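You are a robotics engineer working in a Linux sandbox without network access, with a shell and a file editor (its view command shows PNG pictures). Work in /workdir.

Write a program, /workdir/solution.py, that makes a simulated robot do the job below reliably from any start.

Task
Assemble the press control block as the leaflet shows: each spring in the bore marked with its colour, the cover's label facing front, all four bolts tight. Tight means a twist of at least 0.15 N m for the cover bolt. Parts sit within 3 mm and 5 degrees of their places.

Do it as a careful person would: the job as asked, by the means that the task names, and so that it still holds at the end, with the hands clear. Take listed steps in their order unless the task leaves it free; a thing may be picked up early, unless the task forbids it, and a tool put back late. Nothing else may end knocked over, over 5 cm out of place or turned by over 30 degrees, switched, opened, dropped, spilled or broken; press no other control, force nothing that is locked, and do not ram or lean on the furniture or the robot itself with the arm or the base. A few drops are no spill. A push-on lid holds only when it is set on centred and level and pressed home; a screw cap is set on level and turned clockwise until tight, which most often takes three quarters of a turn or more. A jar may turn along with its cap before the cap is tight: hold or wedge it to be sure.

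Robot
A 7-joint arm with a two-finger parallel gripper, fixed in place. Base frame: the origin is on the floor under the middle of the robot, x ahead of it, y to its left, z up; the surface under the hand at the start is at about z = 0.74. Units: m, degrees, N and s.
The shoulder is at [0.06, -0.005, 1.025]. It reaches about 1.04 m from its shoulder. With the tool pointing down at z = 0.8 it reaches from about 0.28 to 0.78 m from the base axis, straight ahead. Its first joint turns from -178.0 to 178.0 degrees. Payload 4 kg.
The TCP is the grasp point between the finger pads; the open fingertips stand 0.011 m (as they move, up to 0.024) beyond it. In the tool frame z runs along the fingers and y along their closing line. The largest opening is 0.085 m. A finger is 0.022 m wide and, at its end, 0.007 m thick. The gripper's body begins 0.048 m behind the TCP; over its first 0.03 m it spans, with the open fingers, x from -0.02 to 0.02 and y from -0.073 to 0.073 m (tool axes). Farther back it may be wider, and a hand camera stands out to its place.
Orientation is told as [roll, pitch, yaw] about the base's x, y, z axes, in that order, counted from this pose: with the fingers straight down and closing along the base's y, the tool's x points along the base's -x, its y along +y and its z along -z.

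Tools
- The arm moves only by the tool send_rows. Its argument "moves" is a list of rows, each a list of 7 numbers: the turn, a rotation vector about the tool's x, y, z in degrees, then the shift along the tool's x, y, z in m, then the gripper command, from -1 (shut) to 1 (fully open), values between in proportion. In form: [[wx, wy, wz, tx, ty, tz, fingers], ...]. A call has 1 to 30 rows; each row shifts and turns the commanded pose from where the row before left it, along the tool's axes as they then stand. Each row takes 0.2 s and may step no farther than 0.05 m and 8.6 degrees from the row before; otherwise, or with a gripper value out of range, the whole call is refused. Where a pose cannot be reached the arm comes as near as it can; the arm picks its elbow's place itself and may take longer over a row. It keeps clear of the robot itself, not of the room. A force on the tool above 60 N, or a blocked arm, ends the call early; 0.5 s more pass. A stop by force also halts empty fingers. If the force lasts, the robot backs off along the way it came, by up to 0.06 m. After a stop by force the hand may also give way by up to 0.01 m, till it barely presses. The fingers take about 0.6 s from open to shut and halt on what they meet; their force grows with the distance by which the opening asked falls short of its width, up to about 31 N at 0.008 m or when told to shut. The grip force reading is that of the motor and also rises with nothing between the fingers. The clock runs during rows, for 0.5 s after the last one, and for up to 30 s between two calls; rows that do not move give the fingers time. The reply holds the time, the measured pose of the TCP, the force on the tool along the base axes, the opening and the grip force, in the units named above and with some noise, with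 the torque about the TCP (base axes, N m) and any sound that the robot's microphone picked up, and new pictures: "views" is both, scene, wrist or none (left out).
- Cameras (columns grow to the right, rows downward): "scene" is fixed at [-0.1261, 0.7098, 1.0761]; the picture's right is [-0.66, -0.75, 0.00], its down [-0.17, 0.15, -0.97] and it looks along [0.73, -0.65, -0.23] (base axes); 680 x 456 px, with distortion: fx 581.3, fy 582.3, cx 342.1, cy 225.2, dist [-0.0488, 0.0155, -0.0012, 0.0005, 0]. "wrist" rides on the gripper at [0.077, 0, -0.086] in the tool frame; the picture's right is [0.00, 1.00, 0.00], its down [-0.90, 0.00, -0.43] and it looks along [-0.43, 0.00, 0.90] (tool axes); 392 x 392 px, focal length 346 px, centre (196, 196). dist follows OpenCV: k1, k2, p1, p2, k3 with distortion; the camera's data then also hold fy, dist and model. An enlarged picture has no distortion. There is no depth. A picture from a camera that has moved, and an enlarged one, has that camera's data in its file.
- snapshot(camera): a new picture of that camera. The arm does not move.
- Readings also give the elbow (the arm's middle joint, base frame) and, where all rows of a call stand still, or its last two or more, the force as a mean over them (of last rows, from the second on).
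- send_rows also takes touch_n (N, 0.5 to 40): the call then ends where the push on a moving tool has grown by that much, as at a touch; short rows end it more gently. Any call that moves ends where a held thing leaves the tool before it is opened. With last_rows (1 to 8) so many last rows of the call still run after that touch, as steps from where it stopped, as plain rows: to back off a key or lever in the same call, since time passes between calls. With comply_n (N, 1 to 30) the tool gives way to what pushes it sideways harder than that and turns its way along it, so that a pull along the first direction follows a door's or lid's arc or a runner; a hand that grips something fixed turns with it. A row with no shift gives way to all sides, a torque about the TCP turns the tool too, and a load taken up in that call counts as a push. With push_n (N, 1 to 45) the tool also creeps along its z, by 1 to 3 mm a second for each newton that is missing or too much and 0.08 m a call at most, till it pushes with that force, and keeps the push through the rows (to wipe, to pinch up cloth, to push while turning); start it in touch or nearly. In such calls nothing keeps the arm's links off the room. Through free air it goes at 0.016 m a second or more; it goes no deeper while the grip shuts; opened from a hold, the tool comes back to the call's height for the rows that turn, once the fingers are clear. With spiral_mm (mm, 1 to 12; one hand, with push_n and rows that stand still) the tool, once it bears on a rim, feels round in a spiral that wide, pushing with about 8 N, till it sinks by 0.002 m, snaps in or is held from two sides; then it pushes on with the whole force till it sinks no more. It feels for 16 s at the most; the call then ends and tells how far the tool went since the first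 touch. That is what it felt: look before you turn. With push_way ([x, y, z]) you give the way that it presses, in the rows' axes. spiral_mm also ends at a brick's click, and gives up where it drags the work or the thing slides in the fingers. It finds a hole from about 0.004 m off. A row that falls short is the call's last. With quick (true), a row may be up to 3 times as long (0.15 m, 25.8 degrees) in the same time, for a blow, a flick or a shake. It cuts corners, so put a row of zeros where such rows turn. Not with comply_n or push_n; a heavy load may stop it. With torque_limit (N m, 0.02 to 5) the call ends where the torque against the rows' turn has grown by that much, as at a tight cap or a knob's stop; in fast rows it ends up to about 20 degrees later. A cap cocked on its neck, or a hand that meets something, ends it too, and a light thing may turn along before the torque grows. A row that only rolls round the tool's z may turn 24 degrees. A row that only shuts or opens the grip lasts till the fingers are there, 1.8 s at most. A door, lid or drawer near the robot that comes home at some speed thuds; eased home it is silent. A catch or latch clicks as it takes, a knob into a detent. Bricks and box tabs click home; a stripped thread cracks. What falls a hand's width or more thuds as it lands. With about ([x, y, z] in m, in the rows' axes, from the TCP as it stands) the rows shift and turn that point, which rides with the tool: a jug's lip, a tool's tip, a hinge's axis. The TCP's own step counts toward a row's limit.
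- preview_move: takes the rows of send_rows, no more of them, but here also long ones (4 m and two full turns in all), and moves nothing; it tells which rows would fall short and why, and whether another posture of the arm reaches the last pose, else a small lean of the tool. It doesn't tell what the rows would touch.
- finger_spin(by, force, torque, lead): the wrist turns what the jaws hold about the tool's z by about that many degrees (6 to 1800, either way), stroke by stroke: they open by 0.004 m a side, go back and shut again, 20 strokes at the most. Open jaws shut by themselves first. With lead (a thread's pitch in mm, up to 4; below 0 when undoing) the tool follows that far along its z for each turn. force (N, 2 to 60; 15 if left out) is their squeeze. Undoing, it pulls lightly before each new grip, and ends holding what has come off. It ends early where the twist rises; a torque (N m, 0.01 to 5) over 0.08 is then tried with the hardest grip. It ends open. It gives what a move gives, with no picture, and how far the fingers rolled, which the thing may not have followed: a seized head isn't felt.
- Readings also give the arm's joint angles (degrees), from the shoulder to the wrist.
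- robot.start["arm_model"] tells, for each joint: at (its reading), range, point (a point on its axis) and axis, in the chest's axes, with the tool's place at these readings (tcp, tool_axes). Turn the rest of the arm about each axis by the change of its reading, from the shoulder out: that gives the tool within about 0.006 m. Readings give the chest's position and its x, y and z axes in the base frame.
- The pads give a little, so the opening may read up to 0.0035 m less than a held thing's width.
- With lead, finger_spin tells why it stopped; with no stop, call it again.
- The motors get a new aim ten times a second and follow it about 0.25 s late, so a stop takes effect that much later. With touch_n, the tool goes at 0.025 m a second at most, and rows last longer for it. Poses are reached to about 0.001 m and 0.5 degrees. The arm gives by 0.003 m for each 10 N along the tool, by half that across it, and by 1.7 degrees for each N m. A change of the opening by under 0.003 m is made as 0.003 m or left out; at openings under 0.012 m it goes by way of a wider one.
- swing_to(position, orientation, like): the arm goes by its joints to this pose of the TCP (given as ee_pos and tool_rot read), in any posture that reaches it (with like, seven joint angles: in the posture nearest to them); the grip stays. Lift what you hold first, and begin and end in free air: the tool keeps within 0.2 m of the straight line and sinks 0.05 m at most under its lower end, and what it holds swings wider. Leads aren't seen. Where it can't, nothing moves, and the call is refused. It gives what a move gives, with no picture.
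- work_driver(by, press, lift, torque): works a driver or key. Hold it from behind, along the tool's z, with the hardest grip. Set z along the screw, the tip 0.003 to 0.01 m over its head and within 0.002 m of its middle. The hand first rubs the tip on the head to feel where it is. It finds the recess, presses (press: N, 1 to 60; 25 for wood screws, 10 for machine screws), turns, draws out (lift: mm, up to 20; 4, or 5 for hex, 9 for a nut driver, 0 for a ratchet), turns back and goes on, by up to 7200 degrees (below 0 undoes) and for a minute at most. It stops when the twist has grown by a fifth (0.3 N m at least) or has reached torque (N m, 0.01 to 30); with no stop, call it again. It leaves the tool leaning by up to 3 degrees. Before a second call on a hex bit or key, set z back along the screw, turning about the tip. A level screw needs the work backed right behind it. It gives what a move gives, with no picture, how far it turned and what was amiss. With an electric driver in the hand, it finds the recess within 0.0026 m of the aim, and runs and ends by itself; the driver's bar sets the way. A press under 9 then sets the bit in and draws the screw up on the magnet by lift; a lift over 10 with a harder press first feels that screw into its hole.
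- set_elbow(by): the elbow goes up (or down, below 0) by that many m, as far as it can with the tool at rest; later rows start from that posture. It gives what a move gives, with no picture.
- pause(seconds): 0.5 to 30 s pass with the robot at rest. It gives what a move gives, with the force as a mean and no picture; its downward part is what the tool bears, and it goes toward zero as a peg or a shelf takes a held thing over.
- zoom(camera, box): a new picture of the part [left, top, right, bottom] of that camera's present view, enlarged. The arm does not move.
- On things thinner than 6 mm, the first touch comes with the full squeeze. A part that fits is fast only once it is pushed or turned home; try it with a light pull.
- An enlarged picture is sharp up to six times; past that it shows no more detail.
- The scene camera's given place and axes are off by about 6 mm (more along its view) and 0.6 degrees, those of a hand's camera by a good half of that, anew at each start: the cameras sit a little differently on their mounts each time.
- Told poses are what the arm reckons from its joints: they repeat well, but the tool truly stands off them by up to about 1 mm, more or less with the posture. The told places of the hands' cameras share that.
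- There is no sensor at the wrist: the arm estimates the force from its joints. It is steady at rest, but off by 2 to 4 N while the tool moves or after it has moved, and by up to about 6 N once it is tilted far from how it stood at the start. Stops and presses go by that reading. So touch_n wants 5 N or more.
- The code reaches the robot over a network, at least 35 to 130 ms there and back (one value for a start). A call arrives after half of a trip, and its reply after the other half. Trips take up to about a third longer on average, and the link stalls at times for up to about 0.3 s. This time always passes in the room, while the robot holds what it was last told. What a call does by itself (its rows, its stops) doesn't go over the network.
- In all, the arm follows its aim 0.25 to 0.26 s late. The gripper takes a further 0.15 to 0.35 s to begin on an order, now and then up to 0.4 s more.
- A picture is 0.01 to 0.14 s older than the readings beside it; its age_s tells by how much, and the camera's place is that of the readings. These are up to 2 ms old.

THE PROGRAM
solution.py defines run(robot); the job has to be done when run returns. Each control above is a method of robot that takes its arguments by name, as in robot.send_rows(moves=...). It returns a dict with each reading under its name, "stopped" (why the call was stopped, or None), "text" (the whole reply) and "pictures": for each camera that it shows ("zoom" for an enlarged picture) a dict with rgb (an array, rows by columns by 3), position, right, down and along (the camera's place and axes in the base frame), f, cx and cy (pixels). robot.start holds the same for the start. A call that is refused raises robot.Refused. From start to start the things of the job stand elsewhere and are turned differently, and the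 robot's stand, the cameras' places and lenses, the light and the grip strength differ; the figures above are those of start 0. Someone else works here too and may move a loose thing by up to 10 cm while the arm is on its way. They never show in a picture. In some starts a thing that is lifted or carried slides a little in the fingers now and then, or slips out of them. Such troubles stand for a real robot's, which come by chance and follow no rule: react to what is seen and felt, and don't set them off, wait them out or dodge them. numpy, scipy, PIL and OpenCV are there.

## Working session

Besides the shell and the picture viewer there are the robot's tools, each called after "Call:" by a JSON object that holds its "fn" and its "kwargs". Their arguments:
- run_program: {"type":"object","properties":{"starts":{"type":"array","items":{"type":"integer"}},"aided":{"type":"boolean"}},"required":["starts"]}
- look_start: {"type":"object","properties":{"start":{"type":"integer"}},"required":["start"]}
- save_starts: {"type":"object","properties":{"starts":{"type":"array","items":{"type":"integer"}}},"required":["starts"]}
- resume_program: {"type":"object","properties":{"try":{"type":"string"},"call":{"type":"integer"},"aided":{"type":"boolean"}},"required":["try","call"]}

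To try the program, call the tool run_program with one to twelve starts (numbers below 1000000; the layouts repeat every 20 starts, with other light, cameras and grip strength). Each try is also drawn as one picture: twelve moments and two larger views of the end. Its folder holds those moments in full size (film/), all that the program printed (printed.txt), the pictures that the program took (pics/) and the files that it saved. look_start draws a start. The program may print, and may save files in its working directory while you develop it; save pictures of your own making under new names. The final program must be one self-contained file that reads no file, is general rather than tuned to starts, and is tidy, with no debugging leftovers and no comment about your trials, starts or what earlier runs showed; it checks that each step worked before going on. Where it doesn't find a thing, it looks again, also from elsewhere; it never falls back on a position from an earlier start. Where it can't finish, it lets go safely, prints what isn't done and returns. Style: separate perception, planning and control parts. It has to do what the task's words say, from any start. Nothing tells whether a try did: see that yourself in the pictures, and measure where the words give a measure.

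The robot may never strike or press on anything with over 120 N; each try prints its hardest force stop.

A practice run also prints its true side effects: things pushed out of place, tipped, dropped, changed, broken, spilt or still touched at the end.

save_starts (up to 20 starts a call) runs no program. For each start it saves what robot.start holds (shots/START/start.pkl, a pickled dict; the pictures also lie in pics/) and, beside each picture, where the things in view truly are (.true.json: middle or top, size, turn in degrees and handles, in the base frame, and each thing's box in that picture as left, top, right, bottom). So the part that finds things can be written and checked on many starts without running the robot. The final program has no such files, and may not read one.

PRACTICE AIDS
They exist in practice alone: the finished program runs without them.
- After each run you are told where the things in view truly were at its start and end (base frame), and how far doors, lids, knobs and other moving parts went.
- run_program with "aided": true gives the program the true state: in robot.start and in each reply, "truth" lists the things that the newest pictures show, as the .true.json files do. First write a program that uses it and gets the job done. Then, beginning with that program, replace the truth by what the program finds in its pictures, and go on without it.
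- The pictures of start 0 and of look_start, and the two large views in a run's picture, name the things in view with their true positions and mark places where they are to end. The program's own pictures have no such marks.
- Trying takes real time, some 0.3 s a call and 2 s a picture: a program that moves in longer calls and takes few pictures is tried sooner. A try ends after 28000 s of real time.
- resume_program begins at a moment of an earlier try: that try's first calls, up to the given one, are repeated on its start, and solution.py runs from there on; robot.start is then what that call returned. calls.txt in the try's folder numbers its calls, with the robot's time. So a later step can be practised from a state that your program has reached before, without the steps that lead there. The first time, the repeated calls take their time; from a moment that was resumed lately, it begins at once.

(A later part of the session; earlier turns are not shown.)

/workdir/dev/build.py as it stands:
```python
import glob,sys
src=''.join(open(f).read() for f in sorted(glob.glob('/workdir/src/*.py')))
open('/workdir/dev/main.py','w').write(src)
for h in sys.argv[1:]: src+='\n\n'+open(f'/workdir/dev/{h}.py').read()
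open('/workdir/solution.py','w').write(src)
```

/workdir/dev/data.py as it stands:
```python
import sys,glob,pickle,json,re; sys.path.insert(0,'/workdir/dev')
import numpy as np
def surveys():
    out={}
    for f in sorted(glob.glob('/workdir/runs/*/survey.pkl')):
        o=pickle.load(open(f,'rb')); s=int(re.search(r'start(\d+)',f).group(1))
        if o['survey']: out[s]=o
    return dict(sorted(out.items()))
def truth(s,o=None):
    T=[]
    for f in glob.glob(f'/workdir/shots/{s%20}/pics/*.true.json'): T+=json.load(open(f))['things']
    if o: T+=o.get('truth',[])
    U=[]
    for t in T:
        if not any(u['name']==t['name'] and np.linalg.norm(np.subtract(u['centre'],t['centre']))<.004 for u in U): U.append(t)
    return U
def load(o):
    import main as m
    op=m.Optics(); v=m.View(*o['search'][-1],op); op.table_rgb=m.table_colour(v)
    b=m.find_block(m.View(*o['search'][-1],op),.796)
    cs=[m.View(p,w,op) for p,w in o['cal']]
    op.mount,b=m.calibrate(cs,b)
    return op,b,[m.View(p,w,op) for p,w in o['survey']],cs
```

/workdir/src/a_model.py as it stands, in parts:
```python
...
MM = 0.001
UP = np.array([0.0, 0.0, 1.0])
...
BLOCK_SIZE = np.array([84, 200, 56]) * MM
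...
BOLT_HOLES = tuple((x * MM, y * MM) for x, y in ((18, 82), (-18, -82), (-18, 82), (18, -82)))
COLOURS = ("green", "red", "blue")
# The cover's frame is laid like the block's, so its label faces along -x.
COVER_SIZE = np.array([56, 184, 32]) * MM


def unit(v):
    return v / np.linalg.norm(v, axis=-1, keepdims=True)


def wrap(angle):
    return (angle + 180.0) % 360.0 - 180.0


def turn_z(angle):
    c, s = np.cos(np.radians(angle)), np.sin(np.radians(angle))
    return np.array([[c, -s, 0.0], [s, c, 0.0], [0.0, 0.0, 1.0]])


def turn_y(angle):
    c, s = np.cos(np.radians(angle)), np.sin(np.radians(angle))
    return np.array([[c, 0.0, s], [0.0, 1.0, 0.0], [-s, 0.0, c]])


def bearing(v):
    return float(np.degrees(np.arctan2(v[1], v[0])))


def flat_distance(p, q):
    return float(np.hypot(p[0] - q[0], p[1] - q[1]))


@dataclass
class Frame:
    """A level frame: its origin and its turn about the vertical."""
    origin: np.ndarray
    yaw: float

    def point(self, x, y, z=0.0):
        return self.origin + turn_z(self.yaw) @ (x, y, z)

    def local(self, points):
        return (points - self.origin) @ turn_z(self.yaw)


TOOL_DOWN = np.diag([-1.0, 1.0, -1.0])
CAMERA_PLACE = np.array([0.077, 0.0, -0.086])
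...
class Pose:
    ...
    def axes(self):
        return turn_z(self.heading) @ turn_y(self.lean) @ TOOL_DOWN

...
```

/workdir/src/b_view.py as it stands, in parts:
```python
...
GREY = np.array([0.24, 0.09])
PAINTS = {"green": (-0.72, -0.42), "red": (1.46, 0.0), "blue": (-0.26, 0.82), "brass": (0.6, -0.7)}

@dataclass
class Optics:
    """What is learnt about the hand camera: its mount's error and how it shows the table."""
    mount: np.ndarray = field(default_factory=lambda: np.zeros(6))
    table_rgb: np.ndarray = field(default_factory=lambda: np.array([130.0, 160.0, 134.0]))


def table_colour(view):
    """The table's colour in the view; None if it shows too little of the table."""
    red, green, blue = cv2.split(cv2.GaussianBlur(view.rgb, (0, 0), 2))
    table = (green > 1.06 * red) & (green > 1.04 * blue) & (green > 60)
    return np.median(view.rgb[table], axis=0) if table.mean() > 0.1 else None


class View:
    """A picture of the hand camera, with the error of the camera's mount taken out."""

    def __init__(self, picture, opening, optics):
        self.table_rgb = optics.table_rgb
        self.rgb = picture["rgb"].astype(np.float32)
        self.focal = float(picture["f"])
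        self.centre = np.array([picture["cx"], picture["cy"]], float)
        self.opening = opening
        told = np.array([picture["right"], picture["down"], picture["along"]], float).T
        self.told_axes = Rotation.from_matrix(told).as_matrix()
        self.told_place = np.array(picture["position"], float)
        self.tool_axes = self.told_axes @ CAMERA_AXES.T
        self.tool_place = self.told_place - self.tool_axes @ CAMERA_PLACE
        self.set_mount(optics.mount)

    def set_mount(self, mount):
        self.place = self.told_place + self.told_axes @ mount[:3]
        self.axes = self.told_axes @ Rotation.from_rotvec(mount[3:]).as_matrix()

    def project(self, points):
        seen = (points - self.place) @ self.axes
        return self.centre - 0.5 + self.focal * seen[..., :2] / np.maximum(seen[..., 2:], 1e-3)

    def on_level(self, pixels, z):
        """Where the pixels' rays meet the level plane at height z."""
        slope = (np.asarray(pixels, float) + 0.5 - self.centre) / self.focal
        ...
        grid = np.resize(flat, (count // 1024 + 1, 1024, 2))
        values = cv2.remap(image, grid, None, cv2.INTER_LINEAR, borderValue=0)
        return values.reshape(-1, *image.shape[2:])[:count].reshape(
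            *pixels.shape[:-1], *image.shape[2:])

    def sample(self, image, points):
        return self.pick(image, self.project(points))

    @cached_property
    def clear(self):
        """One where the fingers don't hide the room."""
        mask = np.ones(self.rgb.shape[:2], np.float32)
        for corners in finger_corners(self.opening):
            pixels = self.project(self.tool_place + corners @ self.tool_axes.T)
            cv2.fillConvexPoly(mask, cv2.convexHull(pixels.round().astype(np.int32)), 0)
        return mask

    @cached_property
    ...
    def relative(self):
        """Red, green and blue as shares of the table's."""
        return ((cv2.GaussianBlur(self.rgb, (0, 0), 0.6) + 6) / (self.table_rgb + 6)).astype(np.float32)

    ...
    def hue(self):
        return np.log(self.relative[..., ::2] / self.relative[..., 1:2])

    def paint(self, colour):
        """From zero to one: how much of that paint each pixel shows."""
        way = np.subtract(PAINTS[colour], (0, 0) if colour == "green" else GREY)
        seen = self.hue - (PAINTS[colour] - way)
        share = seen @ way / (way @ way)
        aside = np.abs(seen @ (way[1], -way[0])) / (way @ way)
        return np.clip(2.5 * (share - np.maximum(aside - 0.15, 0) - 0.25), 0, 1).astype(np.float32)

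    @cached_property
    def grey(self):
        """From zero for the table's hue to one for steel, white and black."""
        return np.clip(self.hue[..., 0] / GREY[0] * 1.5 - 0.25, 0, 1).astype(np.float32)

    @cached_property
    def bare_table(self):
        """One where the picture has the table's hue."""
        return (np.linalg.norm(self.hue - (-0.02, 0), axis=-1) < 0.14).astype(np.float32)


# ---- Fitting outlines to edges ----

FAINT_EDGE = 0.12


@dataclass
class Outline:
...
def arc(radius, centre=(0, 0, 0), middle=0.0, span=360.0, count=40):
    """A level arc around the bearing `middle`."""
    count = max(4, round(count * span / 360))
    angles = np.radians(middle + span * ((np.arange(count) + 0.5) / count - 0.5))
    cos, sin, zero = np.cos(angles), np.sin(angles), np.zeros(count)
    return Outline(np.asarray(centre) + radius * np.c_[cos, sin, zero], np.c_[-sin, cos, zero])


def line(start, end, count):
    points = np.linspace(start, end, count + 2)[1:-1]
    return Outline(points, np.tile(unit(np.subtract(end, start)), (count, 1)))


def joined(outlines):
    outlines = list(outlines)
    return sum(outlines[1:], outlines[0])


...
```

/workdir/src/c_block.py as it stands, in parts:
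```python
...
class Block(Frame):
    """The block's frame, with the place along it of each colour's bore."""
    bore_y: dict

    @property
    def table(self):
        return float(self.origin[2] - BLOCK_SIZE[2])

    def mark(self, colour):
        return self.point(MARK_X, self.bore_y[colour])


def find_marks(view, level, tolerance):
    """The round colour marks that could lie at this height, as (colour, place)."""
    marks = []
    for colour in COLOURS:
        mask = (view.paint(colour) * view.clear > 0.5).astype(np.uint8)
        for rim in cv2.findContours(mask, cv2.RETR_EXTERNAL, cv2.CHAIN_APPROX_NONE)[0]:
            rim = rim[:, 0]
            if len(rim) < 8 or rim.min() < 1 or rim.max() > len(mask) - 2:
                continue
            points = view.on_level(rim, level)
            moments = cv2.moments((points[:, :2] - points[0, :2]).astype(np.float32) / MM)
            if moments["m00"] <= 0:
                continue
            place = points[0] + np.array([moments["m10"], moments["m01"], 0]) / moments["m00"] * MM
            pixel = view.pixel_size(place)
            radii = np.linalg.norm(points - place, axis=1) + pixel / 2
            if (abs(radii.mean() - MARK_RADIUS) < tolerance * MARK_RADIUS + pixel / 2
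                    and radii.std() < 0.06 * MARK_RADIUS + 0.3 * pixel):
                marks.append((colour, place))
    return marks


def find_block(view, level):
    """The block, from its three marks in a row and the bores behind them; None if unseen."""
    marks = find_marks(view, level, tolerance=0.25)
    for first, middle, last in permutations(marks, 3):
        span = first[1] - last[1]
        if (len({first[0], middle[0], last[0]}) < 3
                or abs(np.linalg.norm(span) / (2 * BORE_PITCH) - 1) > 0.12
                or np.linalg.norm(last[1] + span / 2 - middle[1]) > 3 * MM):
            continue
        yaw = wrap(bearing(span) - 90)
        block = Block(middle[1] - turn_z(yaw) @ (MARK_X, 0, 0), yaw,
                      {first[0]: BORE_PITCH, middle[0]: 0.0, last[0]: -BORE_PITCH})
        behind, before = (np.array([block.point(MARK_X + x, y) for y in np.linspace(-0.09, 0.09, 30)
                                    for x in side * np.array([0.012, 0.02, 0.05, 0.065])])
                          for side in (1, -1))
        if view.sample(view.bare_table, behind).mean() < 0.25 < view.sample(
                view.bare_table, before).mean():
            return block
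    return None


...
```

View /workdir/dev/t.png

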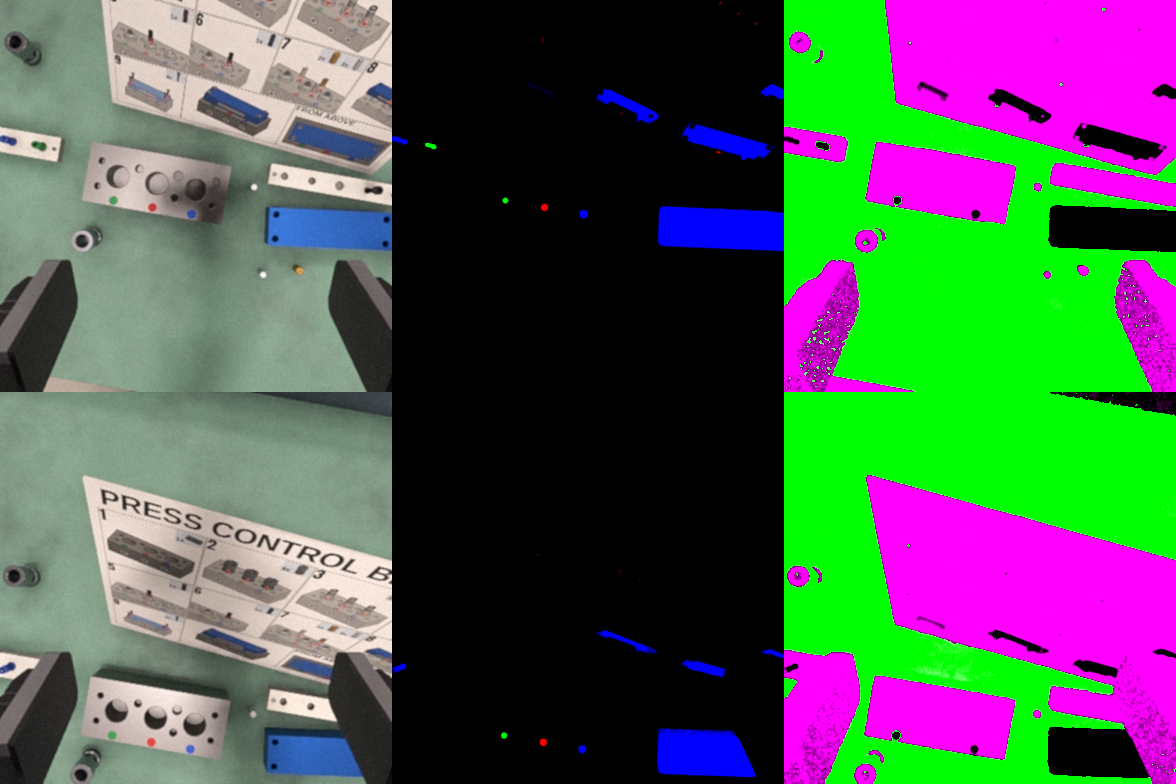

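```bash
cd /workdir; python3 - <<'E'
p='src/a_model.py'; s=open(p).read()
s=s.replace('''COVER_SIZE = np.array([56, 184, 32]) * MM

''','''COVER_SIZE = np.array([56, 184, 32]) * MM
COVER_HOLE_RADIUS = 4.5 * MM

LEAFLET_WIDTH, LEAFLET_HEIGHT, LEAFLET_DEPTH, LEAFLET_TILT = 0.42, 0.27, 0.2, 26.0


@dataclass(frozen=True)
class Kind:
    """A round part. Its sizes are given in millimetres and kept in metres."""
    name: str
    radius: float
    length: float
    foot_radius: float
    rings: tuple        # the edges on its top, as (radius, height)
    grip_depth: float   # how far the fingers reach down from its top
    mouth: float        # where its hole begins, over the block's top
    seated: float       # where its top ends, over the block's top
    look: str           # the paint or shade by which it is found
    raised: float = 0   # how far a rack lifts it off the table

    def __post_init__(self):
        for size in ("radius", "length", "foot_radius", "grip_depth", "mouth", "seated", "raised"):
            object.__setattr__(self, size, getattr(self, size) * MM)
        object.__setattr__(self, "rings", tuple((r * MM, z * MM) for r, z in self.rings))


CAGE = Kind("cage", 15.5, 54, 15.5, ((15, 0), (10.1, 0), (9.1, -1)), 16, 0, 10, "grey")
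POPPET = Kind("poppet", 9, 54, 9, ((8.5, 0), (7, 0), (6.2, -0.8)), 16, 10, 18, "grey")
SPRINGS = {colour: Kind(f"{colour} spring", 6, 38, 6, ((5.9, -1), (3.8, -1)), 13, 18, 26, colour, 7)
           for colour in COLOURS}
ORIFICE = Kind("orifice", 6, 24, 6, ((5, 0), (6, -1), (1.2, 0)), 9, 0, 12, "brass")
DOWEL = Kind("dowel", 5, 30, 5, ((4, 0), (5, -1)), 11, 0, 14, "grey")
BOLT = Kind("bolt", 6.5, 53, 4, ((6.4, -0.6), (3.6, 0)), 8, 32, 45, "dark", 5)

''')
s=s.replace('''TOOL_DOWN = np.diag''','''@dataclass
class Prism:
    """An upright box with rounded sides; its frame lies in the middle of its top."""
    frame: Frame
    half: tuple = (0.0, 0.0)
    radius: float = 0.0

    def beside(self, points):
        """How far the points are from its footprint; below zero inside."""
        out = np.abs(self.frame.local(points)[..., :2]) - self.half
        return (np.linalg.norm(np.maximum(out, 0), axis=-1) + np.minimum(out.max(axis=-1), 0)
                - self.radius)

    def distance(self, points):
        beside, above = self.beside(points), points[..., 2] - self.frame.origin[2]
        return (np.hypot(np.maximum(beside, 0), np.maximum(above, 0))
                + np.minimum(np.maximum(beside, above), 0))

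    def corners(self, floor, margin=0.0):
        x, y = np.add(self.half, self.radius + margin)
        return np.array([self.frame.point(*corner) for corner in
                         product((-x, x), (-y, y), (floor - self.frame.origin[2], margin))])


@dataclass
class Leaflet:
    """The leaning leaflet; its frame lies in the middle of its foot, with x to its back."""
    frame: Frame

    def distance(self, points):
        x, y, z = np.moveaxis(self.frame.local(points), -1, 0)
        tilt = np.radians(LEAFLET_TILT)
        return np.max([z * np.sin(tilt) - x * np.cos(tilt), np.abs(y) - LEAFLET_WIDTH / 2,
                       z - LEAFLET_HEIGHT, x - LEAFLET_DEPTH], axis=0) - 5 * MM


@dataclass(eq=False)
class Part:
    """A round part that stands upright, with the middle of its top."""
    kind: Kind
    top: np.ndarray

    @property
    def solid(self):
        return Prism(Frame(self.top, 0.0), radius=self.kind.radius)


def cover_solid(frame):
    return Prism(frame, tuple(COVER_SIZE[:2] / 2))


TOOL_DOWN = np.diag''')
open(p,'w').write(s)

p='src/c_block.py'; s=open(p).read()
s=s.replace('''    def mark(self, colour):''','''    @property
    def solid(self):
        return Prism(self, tuple(BLOCK_SIZE[:2] / 2))

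    def mark(self, colour):''')
s=s.replace("view.clear > 0.5)","view.clear > 0.35)").replace("tolerance=0.25)","tolerance=0.4)")
open(p,'w').write(s)
E
cat > src/d_survey.py <<'E'
# ---- The survey of the bench ----

@dataclass
class Bench:
    """What stands on the table."""
    block: Block
    leaflet: Leaflet = None
    cover: Frame = None
    fixtures: list = field(default_factory=list)
    parts: list = field(default_factory=list)

    def solids(self):
        things = [self.block.solid, self.leaflet, self.cover and cover_solid(self.cover)]
        return [thing for thing in things if thing] + self.fixtures + [p.solid for p in self.parts]


def disc(radius):
    """A round filter kernel with a radius in cells."""
    ticks = np.arange(-np.ceil(radius), np.ceil(radius) + 1)
    return np.clip(radius + 0.5 - np.hypot(*np.meshgrid(ticks, ticks)), 0, 1).astype(np.float32)


class Chart:
    """Lays views over one another on level planes. A thing is sharp only at its own height."""

    HALF, CELL = np.array([0.4, 0.64]), 1.5 * MM

    def __init__(self, views, block):
        self.views = views
        self.table = block.table
        self.corner = Frame(block.point(*-self.HALF, -BLOCK_SIZE[2]), block.yaw)
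        self.size = tuple(int(cells) for cells in 2 * self.HALF / self.CELL)

    def place(self, cell, height):
        return self.corner.point(cell[0] * self.CELL, cell[1] * self.CELL, height)

    def lay(self, view, image, height):
        lens = np.array([[view.focal, 0, view.centre[0] - 0.5],
                         [0, view.focal, view.centre[1] - 0.5], [0, 0, 1]])
        plane = np.c_[turn_z(self.corner.yaw)[:, :2] * self.CELL,
                      self.place((0, 0), height) - view.place]
        return cv2.warpPerspective(image, lens @ view.axes.T @ plane, self.size,
                                   flags=cv2.INTER_LINEAR | cv2.WARP_INVERSE_MAP)

    def sums(self, look, height, hiding=()):
        """The summed look at that height, and how many views see each cell past `hiding`."""
        total, count = 0, 0
        for view in self.views:
            clear = view.clear.copy()
            for solid in hiding:
                view.blot(clear, solid.corners(self.table, 2 * MM))
            total += self.lay(view, view.shade(look) * clear, height)
            count += self.lay(view, clear, height)
        return total, count

    def mean(self, look, height, unseen=0.0):
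        total, count = self.sums(look, height)
        return np.where(count > 0.5, total / np.maximum(count, 0.5), unseen).astype(np.float32)

    def erase(self, image, solid, margin):
        """Clear the solid's footprint from the chart."""
        cells = self.corner.local(solid.corners(self.table, margin))[:, :2] / self.CELL
        cv2.fillConvexPoly(image, cv2.convexHull(cells.round().astype(np.int32)), 0)

    def boxes(self, mask, height, narrowest):
        """The upright boxes around the mask's patches, each with its longer side along y."""
        kernel = (disc(narrowest / 2 / self.CELL) > 0.5).astype(np.uint8)
        mask = cv2.morphologyEx(mask.astype(np.uint8), cv2.MORPH_OPEN, kernel)
        for rim in cv2.findContours(mask, cv2.RETR_EXTERNAL, cv2.CHAIN_APPROX_SIMPLE)[0]:
            middle, (across, along), angle = cv2.minAreaRect(rim)
            if across > along:
                across, along, angle = along, across, angle + 90
            yield Prism(Frame(self.place(middle, height), self.corner.yaw + angle),
                        ((across + 1) * self.CELL / 2, (along + 1) * self.CELL / 2))

    def spots(self, look, height, radius, hiding):
        """How much each cell looks like the middle of a round top of that radius."""
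        total, count = self.sums(look, height, hiding)
        inner, outer = disc(radius / self.CELL), disc((radius + 5 * MM) / self.CELL)
        gap = disc((radius + 1.5 * MM) / self.CELL)
        ring = outer - np.pad(gap, (len(outer) - len(gap)) // 2)
        within, around = (cv2.filter2D(total, -1, kernel) / np.maximum(
            cv2.filter2D(count, -1, kernel), 0.9 * kernel.sum()) for kernel in (inner, ring))
        return within - around


def find_leaflet(chart):
    """The leaflet, from the straight foot of the large patch that hides the table."""
    cell = 4 * chart.CELL
    hidden = cv2.resize(1 - chart.mean("table", 0, unseen=0.5), None, fx=0.25, fy=0.25,
                        interpolation=cv2.INTER_AREA)
    width, best = round(LEAFLET_WIDTH / cell), (0.55, None)
    pattern = np.zeros((width + 9 - width % 2, 27), np.float32)
    pattern[:, 9:13] = -1 / (4 * width)
    pattern[:, 13:] = -0.3 / (14 * 8)
    pattern[4:-4, 13:] = 1 / (14 * width)
    for angle in np.arange(-45, 45, 1.0):
        turn = cv2.getRotationMatrix2D((hidden.shape[1] / 2, hidden.shape[0] / 2), angle, 1)
        turned = cv2.warpAffine(hidden, turn, hidden.shape[::-1], borderValue=0.5)
        _, score, _, foot = cv2.minMaxLoc(cv2.filter2D(turned, -1, pattern))
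        if score > best[0]:
            foot = cv2.invertAffineTransform(turn) @ (foot[0] - 0.5, foot[1], 1)
            best = score, Leaflet(Frame(chart.place(4 * foot + 1.5, 0), chart.corner.yaw + angle))
    return best[1]


def cover_outline():
    x, y = COVER_SIZE[:2] / 2
    corners = [(-x, -y, 0), (x, -y, 0), (x, y, 0), (-x, y, 0)]
    return joined([arc(COVER_HOLE_RADIUS, (*hole, 0), count=20) for hole in BOLT_HOLES]
                  + [line(corners[i - 1], corners[i], (30, 12)[i % 2]) for i in range(4)])


def label_evidence(views, cover):
    """Above zero if the label is on the frame's front, below zero if it is on its back."""
    evidence = 0.0
    for view, side in product(views, (1, -1)):
        middle, flanks = (np.array([cover.point(-side * COVER_SIZE[0] / 2, y * MM, z * MM)
                                    for y in places for z in (-13, -16, -19)])
                          for places in (range(-30, 31, 4), (-80, -72, -64, 64, 72, 80)))
        facing = unit(view.place - middle.mean(axis=0)) @ turn_z(cover.yaw) @ (-side, 0, 0)
        if (facing > 0.15 and view.sample(view.clear, middle).min() > 0.9
                and view.sample(view.shade("blue"), flanks).mean() > 0.4):
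            white = 1 - view.sample(view.shade("blue"), middle).mean()
            evidence += side * facing * np.clip(4 * (white - 0.3), -1, 1)
    return evidence


def find_cover(chart, blocked):
    """The cover's frame, turned so that the label is most likely on its front."""
    blue = chart.mean("blue", COVER_SIZE[2])
    for solid in blocked:
        chart.erase(blue, solid, 0.0)
    for box in chart.boxes(cv2.blur(blue, (3, 3)) > 0.7, COVER_SIZE[2], narrowest=0.018):
        if np.all(np.abs(2 * np.array(box.half) - COVER_SIZE[:2]) < (0.012, 0.02)):
            cover = box.frame
            return replace(cover, yaw=wrap(cover.yaw + 180 * (label_evidence(chart.views, cover) < 0)))
    return None


def find_fixtures(chart, blocked):
    """The white racks, the key's stand and the key's red handle."""
    white, red = chart.mean("white", 0.022), chart.mean("red", 0.075)
    white = cv2.morphologyEx(white, cv2.MORPH_CLOSE, np.ones((13, 13), np.uint8))
    for solid in blocked:
        chart.erase(white, solid, 4 * MM)
        chart.erase(red, solid, 4 * MM)
    fixtures = []
    for box in chart.boxes(white > 0.6, 0.025, narrowest=0.027):
        if box.half[0] < 0.035 and box.half[1] > 0.1:
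            fixtures.append(box)
        elif 0.019 < box.half[0] and box.half[1] < 0.035:
            fixtures.append(replace(box, frame=replace(box.frame, origin=box.frame.point(0, 0, 0.01))))
    return fixtures + [replace(box, radius=3 * MM, frame=replace(box.frame, origin=box.frame.point(0, 0, 0.01)))
                       for box in chart.boxes(red > 0.7, 0.075, narrowest=0.008) if box.half[1] > 0.022]


def find_parts(chart, bench, blocked):
    """The round parts that stand on the table or in a rack, the likeliest of each kind first."""
    racks = [solid for solid in bench.fixtures if solid.half[1] > 0.1]
    blocked = blocked + [solid for solid in bench.fixtures if solid.half[1] <= 0.1]
    parts = []
    for kind, least in [(ORIFICE, 0.35), *((spring, 0.22) for spring in SPRINGS.values()),
                        (CAGE, 0.45), (POPPET, 0.45), (BOLT, 0.4), (DOWEL, 0.4)]:
        hiding = [bench.block.solid] + (racks if kind.look == "grey" else [])
        height = kind.length + kind.raised * (kind is BOLT) - 3 * MM * (kind in SPRINGS.values())
        score = chart.spots(kind.look, height, kind.radius, hiding)
        for solid in blocked + [part.solid for part in parts] + ([] if kind.raised else racks):
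            chart.erase(score, solid, 0.6 * kind.radius)
        while score.max() > least:
            _, best, _, cell = cv2.minMaxLoc(score)
            place = chart.place(cell, kind.length)
            racked = any(rack.beside(place) < -6 * MM for rack in racks)
            part = Part(kind, place + UP * kind.raised * racked)
            chart.erase(score, part.solid, kind.radius + 4 * MM)
            if racked or kind is not BOLT:
                part.score = best
                parts.append(part)
    return parts


def survey_bench(views, block):
    """Everything on the table around the block."""
    chart = Chart(views, block)
    bench = Bench(block, find_leaflet(chart))
    blocked = [block.solid]
    if bench.leaflet:
        foot = bench.leaflet.frame
        blocked.append(Prism(replace(foot, origin=foot.point(LEAFLET_DEPTH, 0)),
                             (LEAFLET_DEPTH, LEAFLET_WIDTH / 2)))
    bench.cover = find_cover(chart, blocked)
    if bench.cover:
        blocked.append(cover_solid(bench.cover))
    bench.fixtures = find_fixtures(chart, blocked)
    bench.parts = find_parts(chart, bench, blocked)
    return bench


E
python3 - <<'E'
p='/workdir/src/b_view.py'; s=open(p).read()
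a=s.index('    def paint(self, colour):'); b=s.index('# ---- Fitting outlines')
s=s[:a]+'''    def paint(self, colour):
        way = np.subtract(PAINTS[colour], (0, 0) if colour == "green" else GREY)
        seen = self.hue - (PAINTS[colour] - way)
        share = seen @ way / (way @ way)
        aside = np.abs(seen @ (way[1], -way[0])) / (way @ way)
        return 2.5 * (share - np.maximum(aside - 0.15, 0) - 0.25)

    def shade(self, look):
        """From zero to one: how much each pixel shows of a paint, grey, white, dark or the table."""
        if look not in self.shades:
            if look in PAINTS:
                amount = self.paint(look)
            elif look == "grey":
                amount = 1.5 * self.hue[..., 0] / GREY[0] - 0.25
            elif look == "white":
                amount = np.minimum(self.shade("grey"), 4 * (self.relative[..., 0] - 0.9))
            elif look == "dark":
                amount = 5 * (0.55 - self.relative.max(axis=-1))
            else:
                amount = np.linalg.norm(self.hue - (-0.02, 0), axis=-1) < 0.14
            self.shades[look] = np.clip(amount, 0, 1).astype(np.float32)
        return self.shades[look]


'''+s[b:]
s=s.replace("        self.table_rgb = optics.table_rgb\n","        self.table_rgb = optics.table_rgb\n        self.shades = {}\n")
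s=s.replace('''            pixels = self.project(self.tool_place + corners @ self.tool_axes.T)
            cv2.fillConvexPoly(mask, cv2.convexHull(pixels.round().astype(np.int32)), 0)
        return mask
''','''            self.blot(mask, self.tool_place + corners @ self.tool_axes.T)
        return mask
''')
s=s.replace('''    @cached_property
    def clear(self):''','''    def blot(self, mask, corners):
        """Clear from the mask what a convex body with these corners covers."""
        if np.min((corners - self.place) @ self.axes[:, 2]) > 0.01:
            cv2.fillConvexPoly(mask, cv2.convexHull(self.project(corners).round().astype(np.int32)), 0)

    @cached_property
    def clear(self):''')
open(p,'w').write(s)
p='/workdir/src/c_block.py'; s=open(p).read()
s=s.replace("view.paint(colour)","view.shade(colour)")
s=s.replace('''        if view.sample(view.bare_table, behind).mean() < 0.25 < view.sample(
                view.bare_table, before).mean():''','''        table = view.shade("table")
        if view.sample(table, behind).mean() < 0.25 < view.sample(table, before).mean():''')
open(p,'w').write(s)
E
cat > dev/check_survey.py <<'E'
from data import *; from main import *; import time
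NAME={'valve cage':'cage','hollow poppet':'poppet','dowel pin':'dowel','brass orifice':'orifice','cover bolt':'bolt',**{f'{c} poppet spring':f'{c} spring' for c in COLOURS}}
benches={}
for s,o in surveys().items():
    if len(sys.argv)>1 and str(s) not in sys.argv[1:]: continue
    op,b,vs,cs=load(o); t0=time.time(); B=survey_bench(vs,b); T=truth(s,o); used=set(); msg=[]; sc={}; err=0
    for t in T:
        if t['name'] in NAME:
            c=[p for p in B.parts if p.kind.name==NAME[t['name']] and flat_distance(p.top,t['centre'])<.006]
            if not c: msg.append(('MISS',t['name'],t['centre']))
            else:
                used.add(id(c[0])); k=c[0].kind.name[-6:]; sc[k]=min(sc.get(k,1),round(getattr(c[0],'score',0),2)); err=max(err,flat_distance(c[0].top,t['centre']))
                if abs(c[0].top[2]-t['foot_top_z'][1])>.002: msg.append(('Z',t['name']))
        elif 'control cover' in t['name']: msg.append(('cov',round(flat_distance(B.cover.origin,t['centre'])*1000,1),round(wrap(B.cover.yaw-t['yaw']-90),1),round(label_evidence(vs,B.cover),2)) if B.cover else 'NOCOVER')
    for p in B.parts:
        if id(p) not in used: msg.append(('EXTRA',p.kind.name,np.round(b.local(p.top)[:2],3).tolist(),round(getattr(p,'score',0),2)))
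    L=B.leaflet and (np.round(b.local(B.leaflet.frame.origin)[:2],2).tolist(),round(B.leaflet.frame.yaw-b.yaw))
    print(s,'%.1fs'%(time.time()-t0),'e%.1f'%(err*1000),*sc.values(),L,[tuple(int(h*2000) for h in f.half) for f in B.fixtures],str(msg).replace('np.float64',''))
    benches[s]=B
if len(benches)==20: pickle.dump(benches,open('/workdir/dev/benches.pkl','wb'))
E
python3 dev/build.py; cd dev; python3 check_survey.py
```

```text
0 2.9s e2.1 0.79 0.91 0.68 0.79 0.74 0.45 ([0.18, 0.13], 2) [(37, 282), (45, 49), (34, 298), (16, 63)] [('cov', 1.2, (-0.5), (0.28)), ('MISS', 'cover bolt', [0.625, -0.202, 0.771]), ('MISS', 'cover bolt', [0.625, -0.244, 0.771]), ('EXTRA', 'cage', [-0.318, -0.569], 0.67), ('EXTRA', 'cage', [-0.272, 0.638], 0.55), ('EXTRA', 'cage', [-0.346, 0.508], 0.48), ('EXTRA', 'cage', [-0.066, 0.638], 0.47), ('EXTRA', 'cage', [-0.319, 0.554], 0.47), ('EXTRA', 'cage', [-0.381, 0.359], 0.46), ('EXTRA', 'cage', [-0.32, 0.32], 0.45), ('EXTRA', 'cage', [-0.322, 0.155], 0.45), ('EXTRA', 'poppet', [-0.313, 0.5], 0.52), ('EXTRA', 'poppet', [-0.016, 0.626], 0.5), ('EXTRA', 'poppet', [0.004, -0.629], 0.5), ('EXTRA', 'poppet', [0.233, -0.631], 0.47), ('EXTRA', 'poppet', [-0.313, 0.266], 0.47), ('EXTRA', 'poppet', [-0.312, 0.577], 0.47), ('EXTRA', 'poppet', [-0.037, -0.629], 0.46), ('EXTRA', 'poppet', [-0.312, -0.473], 0.46), ('EXTRA', 'poppet', [-0.247, -0.629], 0.45), ('EXTRA', 'bolt', [0.045, -0.436], 0.54), ('EXTRA', 'dowel', [0.247, -0.64], 0.66), ('EXTRA', 'dowel', [-0.349, -0.566], 0.66), ('EXTRA', 'dowel', [-0.381, 0.494], 0.66), ('EXTRA', 'dowel', [-0.294, 0.638], 0.65), ('EXTRA', 'dowel', [-0.264, -0.64], 0.65), ('EXTRA', 'dowel', [-0.024, -0.64], 0.61), ('EXTRA', 'dowel', [0.219, 0.638], 0.58), ('EXTRA', 'dowel', [-0.033, 0.638], 0.58), ('EXTRA', 'dowel',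 [-0.32, 0.427], 0.58), ('EXTRA', 'dowel', [-0.321, 0.592], 0.57), ('EXTRA', 'dowel', [-0.319, -0.593], 0.57), ('EXTRA', 'dowel', [0.325, -0.088], 0.55), ('EXTRA', 'dowel', [-0.319, 0.28], 0.55), ('EXTRA', 'dowel', [-0.204, 0.638], 0.55), ('EXTRA', 'dowel', [-0.322, 0.298], 0.53), ('EXTRA', 'dowel', [-0.091, 0.638], 0.53), ('EXTRA', 'dowel', [-0.106, 0.638], 0.53), ('EXTRA', 'dowel', [-0.14, -0.64], 0.53), ('EXTRA', 'dowel', [-0.053, -0.64], 0.53), ('EXTRA', 'dowel', [-0.121, -0.64], 0.53), ('EXTRA', 'dowel', [-0.087, -0.64], 0.53), ('EXTRA', 'dowel', [-0.184, -0.64], 0.52), ('EXTRA', 'dowel', [-0.102, -0.64], 0.52), ('EXTRA', 'dowel', [0.238, 0.638], 0.52), ('EXTRA', 'dowel', [-0.156, -0.64], 0.52), ('EXTRA', 'dowel', [-0.072, -0.64], 0.52), ('EXTRA', 'dowel', [-0.199, -0.64], 0.52), ('EXTRA', 'dowel', [-0.156, 0.638], 0.52), ('EXTRA', 'dowel', [-0.214, -0.64], 0.51), ('EXTRA', 'dowel', [-0.141, 0.638], 0.51), ('EXTRA', 'dowel', [-0.175, 0.638], 0.51), ('EXTRA', 'dowel', [-0.233, -0.64], 0.51), ('EXTRA', 'dowel', [-0.126, 0.638], 0.51), ('EXTRA', 'dowel', [0.165, 0.638], 0.51), ('EXTRA', 'dowel', [0.188, 0.638], 0.5), ('EXTRA', 'dowel', [0.146, 0.638], 0.5), ('EXTRA', 'dowel', [0.015, 0.638], 0.49), ('EXTRA', 'dowel', [0.122, 0.638], 0.49), ('EXTRA', 'dowel', [0.188, -0.64], 0.49), ('EXTRA', 'dowel', [-0.002, 0.638], 0.48), ('EXTRA', 'dowel', [0.204, 0.638], 0.48), ('EXTRA', 'dowel', [0.039, 0.638], 0.48), ('EXTRA', 'dowel', [0.134, -0.64], 0.48), ('EXTRA', 'dowel', [0.209, -0.64], 0.48), ('EXTRA', 'dowel', [0.166, -0.64], 0.48), ('EXTRA', 'dowel', [0.104, -0.64], 0.48), ('EXTRA', 'dowel', [0.149, -0.64], 0.48), ('EXTRA', 'dowel', [0.119, -0.64], 0.47), ('EXTRA', 'dowel', [0.08, -0.64], 0.47), ('EXTRA', 'dowel', [0.057, -0.64], 0.47), ('EXTRA', 'dowel', [0.1, 0.638], 0.47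), ('EXTRA', 'dowel', [0.083, 0.638], 0.47), ('EXTRA', 'dowel', [0.059, 0.638], 0.47), ('EXTRA', 'dowel', [0.032, -0.64], 0.47), ('EXTRA', 'dowel', [0.017, -0.64], 0.46), ('EXTRA', 'dowel', [-0.253, 0.638], 0.45), ('EXTRA', 'dowel', [-0.318, -0.487], 0.42)]
1 2.6s e2.7 0.7 0.87 0.65 0.82 0.74 ([0.16, -0.04], -12) [(39, 280), (43, 48), (32, 296), (55, 60), (16, 64)] [('cov', 1.3, (0.3), (0.24)), ('MISS', 'cover bolt', [0.625, -0.26, 0.771]), ('MISS', 'cover bolt', [0.625, -0.302, 0.771]), ('MISS', 'cover bolt', [0.625, -0.344, 0.771]), ('EXTRA', 'cage', [-0.355, 0.509], 0.59), ('EXTRA', 'cage', [-0.316, 0.564], 0.47), ('EXTRA', 'cage', [-0.319, 0.32], 0.46), ('EXTRA', 'poppet', [0.002, -0.628], 0.52), ('EXTRA', 'poppet', [-0.039, -0.628], 0.51), ('EXTRA', 'poppet', [-0.313, -0.577], 0.5), ('EXTRA', 'poppet', [-0.265, -0.628], 0.5), ('EXTRA', 'poppet', [0.228, -0.628], 0.49), ('EXTRA', 'poppet', [0.221, 0.627], 0.48), ('EXTRA', 'poppet', [-0.274, 0.628], 0.47), ('EXTRA', 'poppet', [-0.046, 0.628], 0.46), ('EXTRA', 'poppet', [-0.01, 0.628], 0.46), ('EXTRA', 'poppet', [-0.314, -0.44], 0.45), ('EXTRA', 'bolt', [0.044, -0.434], 0.56), ('EXTRA', 'dowel', [-0.289, 0.638], 0.67), ('EXTRA', 'dowel', [-0.212, 0.638], 0.61), ('EXTRA', 'dowel', [-0.318, 0.506], 0.58), ('EXTRA', 'dowel', [-0.027, 0.638], 0.58), ('EXTRA', 'dowel', [-0.318, 0.437], 0.58), ('EXTRA', 'dowel', [-0.253, 0.638], 0.58), ('EXTRA', 'dowel', [-0.318, 0.597], 0.58), ('EXTRA', 'dowel', [-0.322, -0.59], 0.57), ('EXTRA', 'dowel', [0.234, 0.638], 0.55), ('EXTRA', 'dowel', [-0.236, 0.638], 0.53), ('EXTRA', 'dowel', [-0.38, 0.51], 0.52), ('EXTRA', 'dowel', [-0.172, 0.638], 0.51), ('EXTRA', 'dowel', [-0.157, 0.638], 0.51), ('EXTRA', 'dowel', [-0.197, 0.638], 0.5), ('EXTRA', 'dowel', [-0.134, 0.638], 0.5), ('EXTRA', 'dowel',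 [-0.112, 0.638], 0.5), ('EXTRA', 'dowel', [0.023, 0.638], 0.49), ('EXTRA', 'dowel', [0.006, 0.638], 0.49), ('EXTRA', 'dowel', [-0.097, 0.638], 0.49), ('EXTRA', 'dowel', [-0.074, 0.638], 0.48), ('EXTRA', 'dowel', [0.038, 0.638], 0.48), ('EXTRA', 'dowel', [-0.059, 0.638], 0.47), ('EXTRA', 'dowel', [0.187, 0.638], 0.47), ('EXTRA', 'dowel', [0.053, 0.638], 0.47), ('EXTRA', 'dowel', [-0.319, 0.294], 0.46), ('EXTRA', 'dowel', [0.089, 0.638], 0.45), ('EXTRA', 'dowel', [0.125, 0.638], 0.45), ('EXTRA', 'dowel', [0.154, 0.638], 0.45), ('EXTRA', 'dowel', [0.172, 0.638], 0.44), ('EXTRA', 'dowel', [0.11, 0.638], 0.44), ('EXTRA', 'dowel', [0.068, 0.638], 0.44), ('EXTRA', 'dowel', [0.202, 0.638], 0.43), ('EXTRA', 'dowel', [-0.319, -0.454], 0.43), ('EXTRA', 'dowel', [-0.28, -0.636], 0.43), ('EXTRA', 'dowel', [0.242, -0.637], 0.42), ('EXTRA', 'dowel', [-0.322, -0.111], 0.42)]
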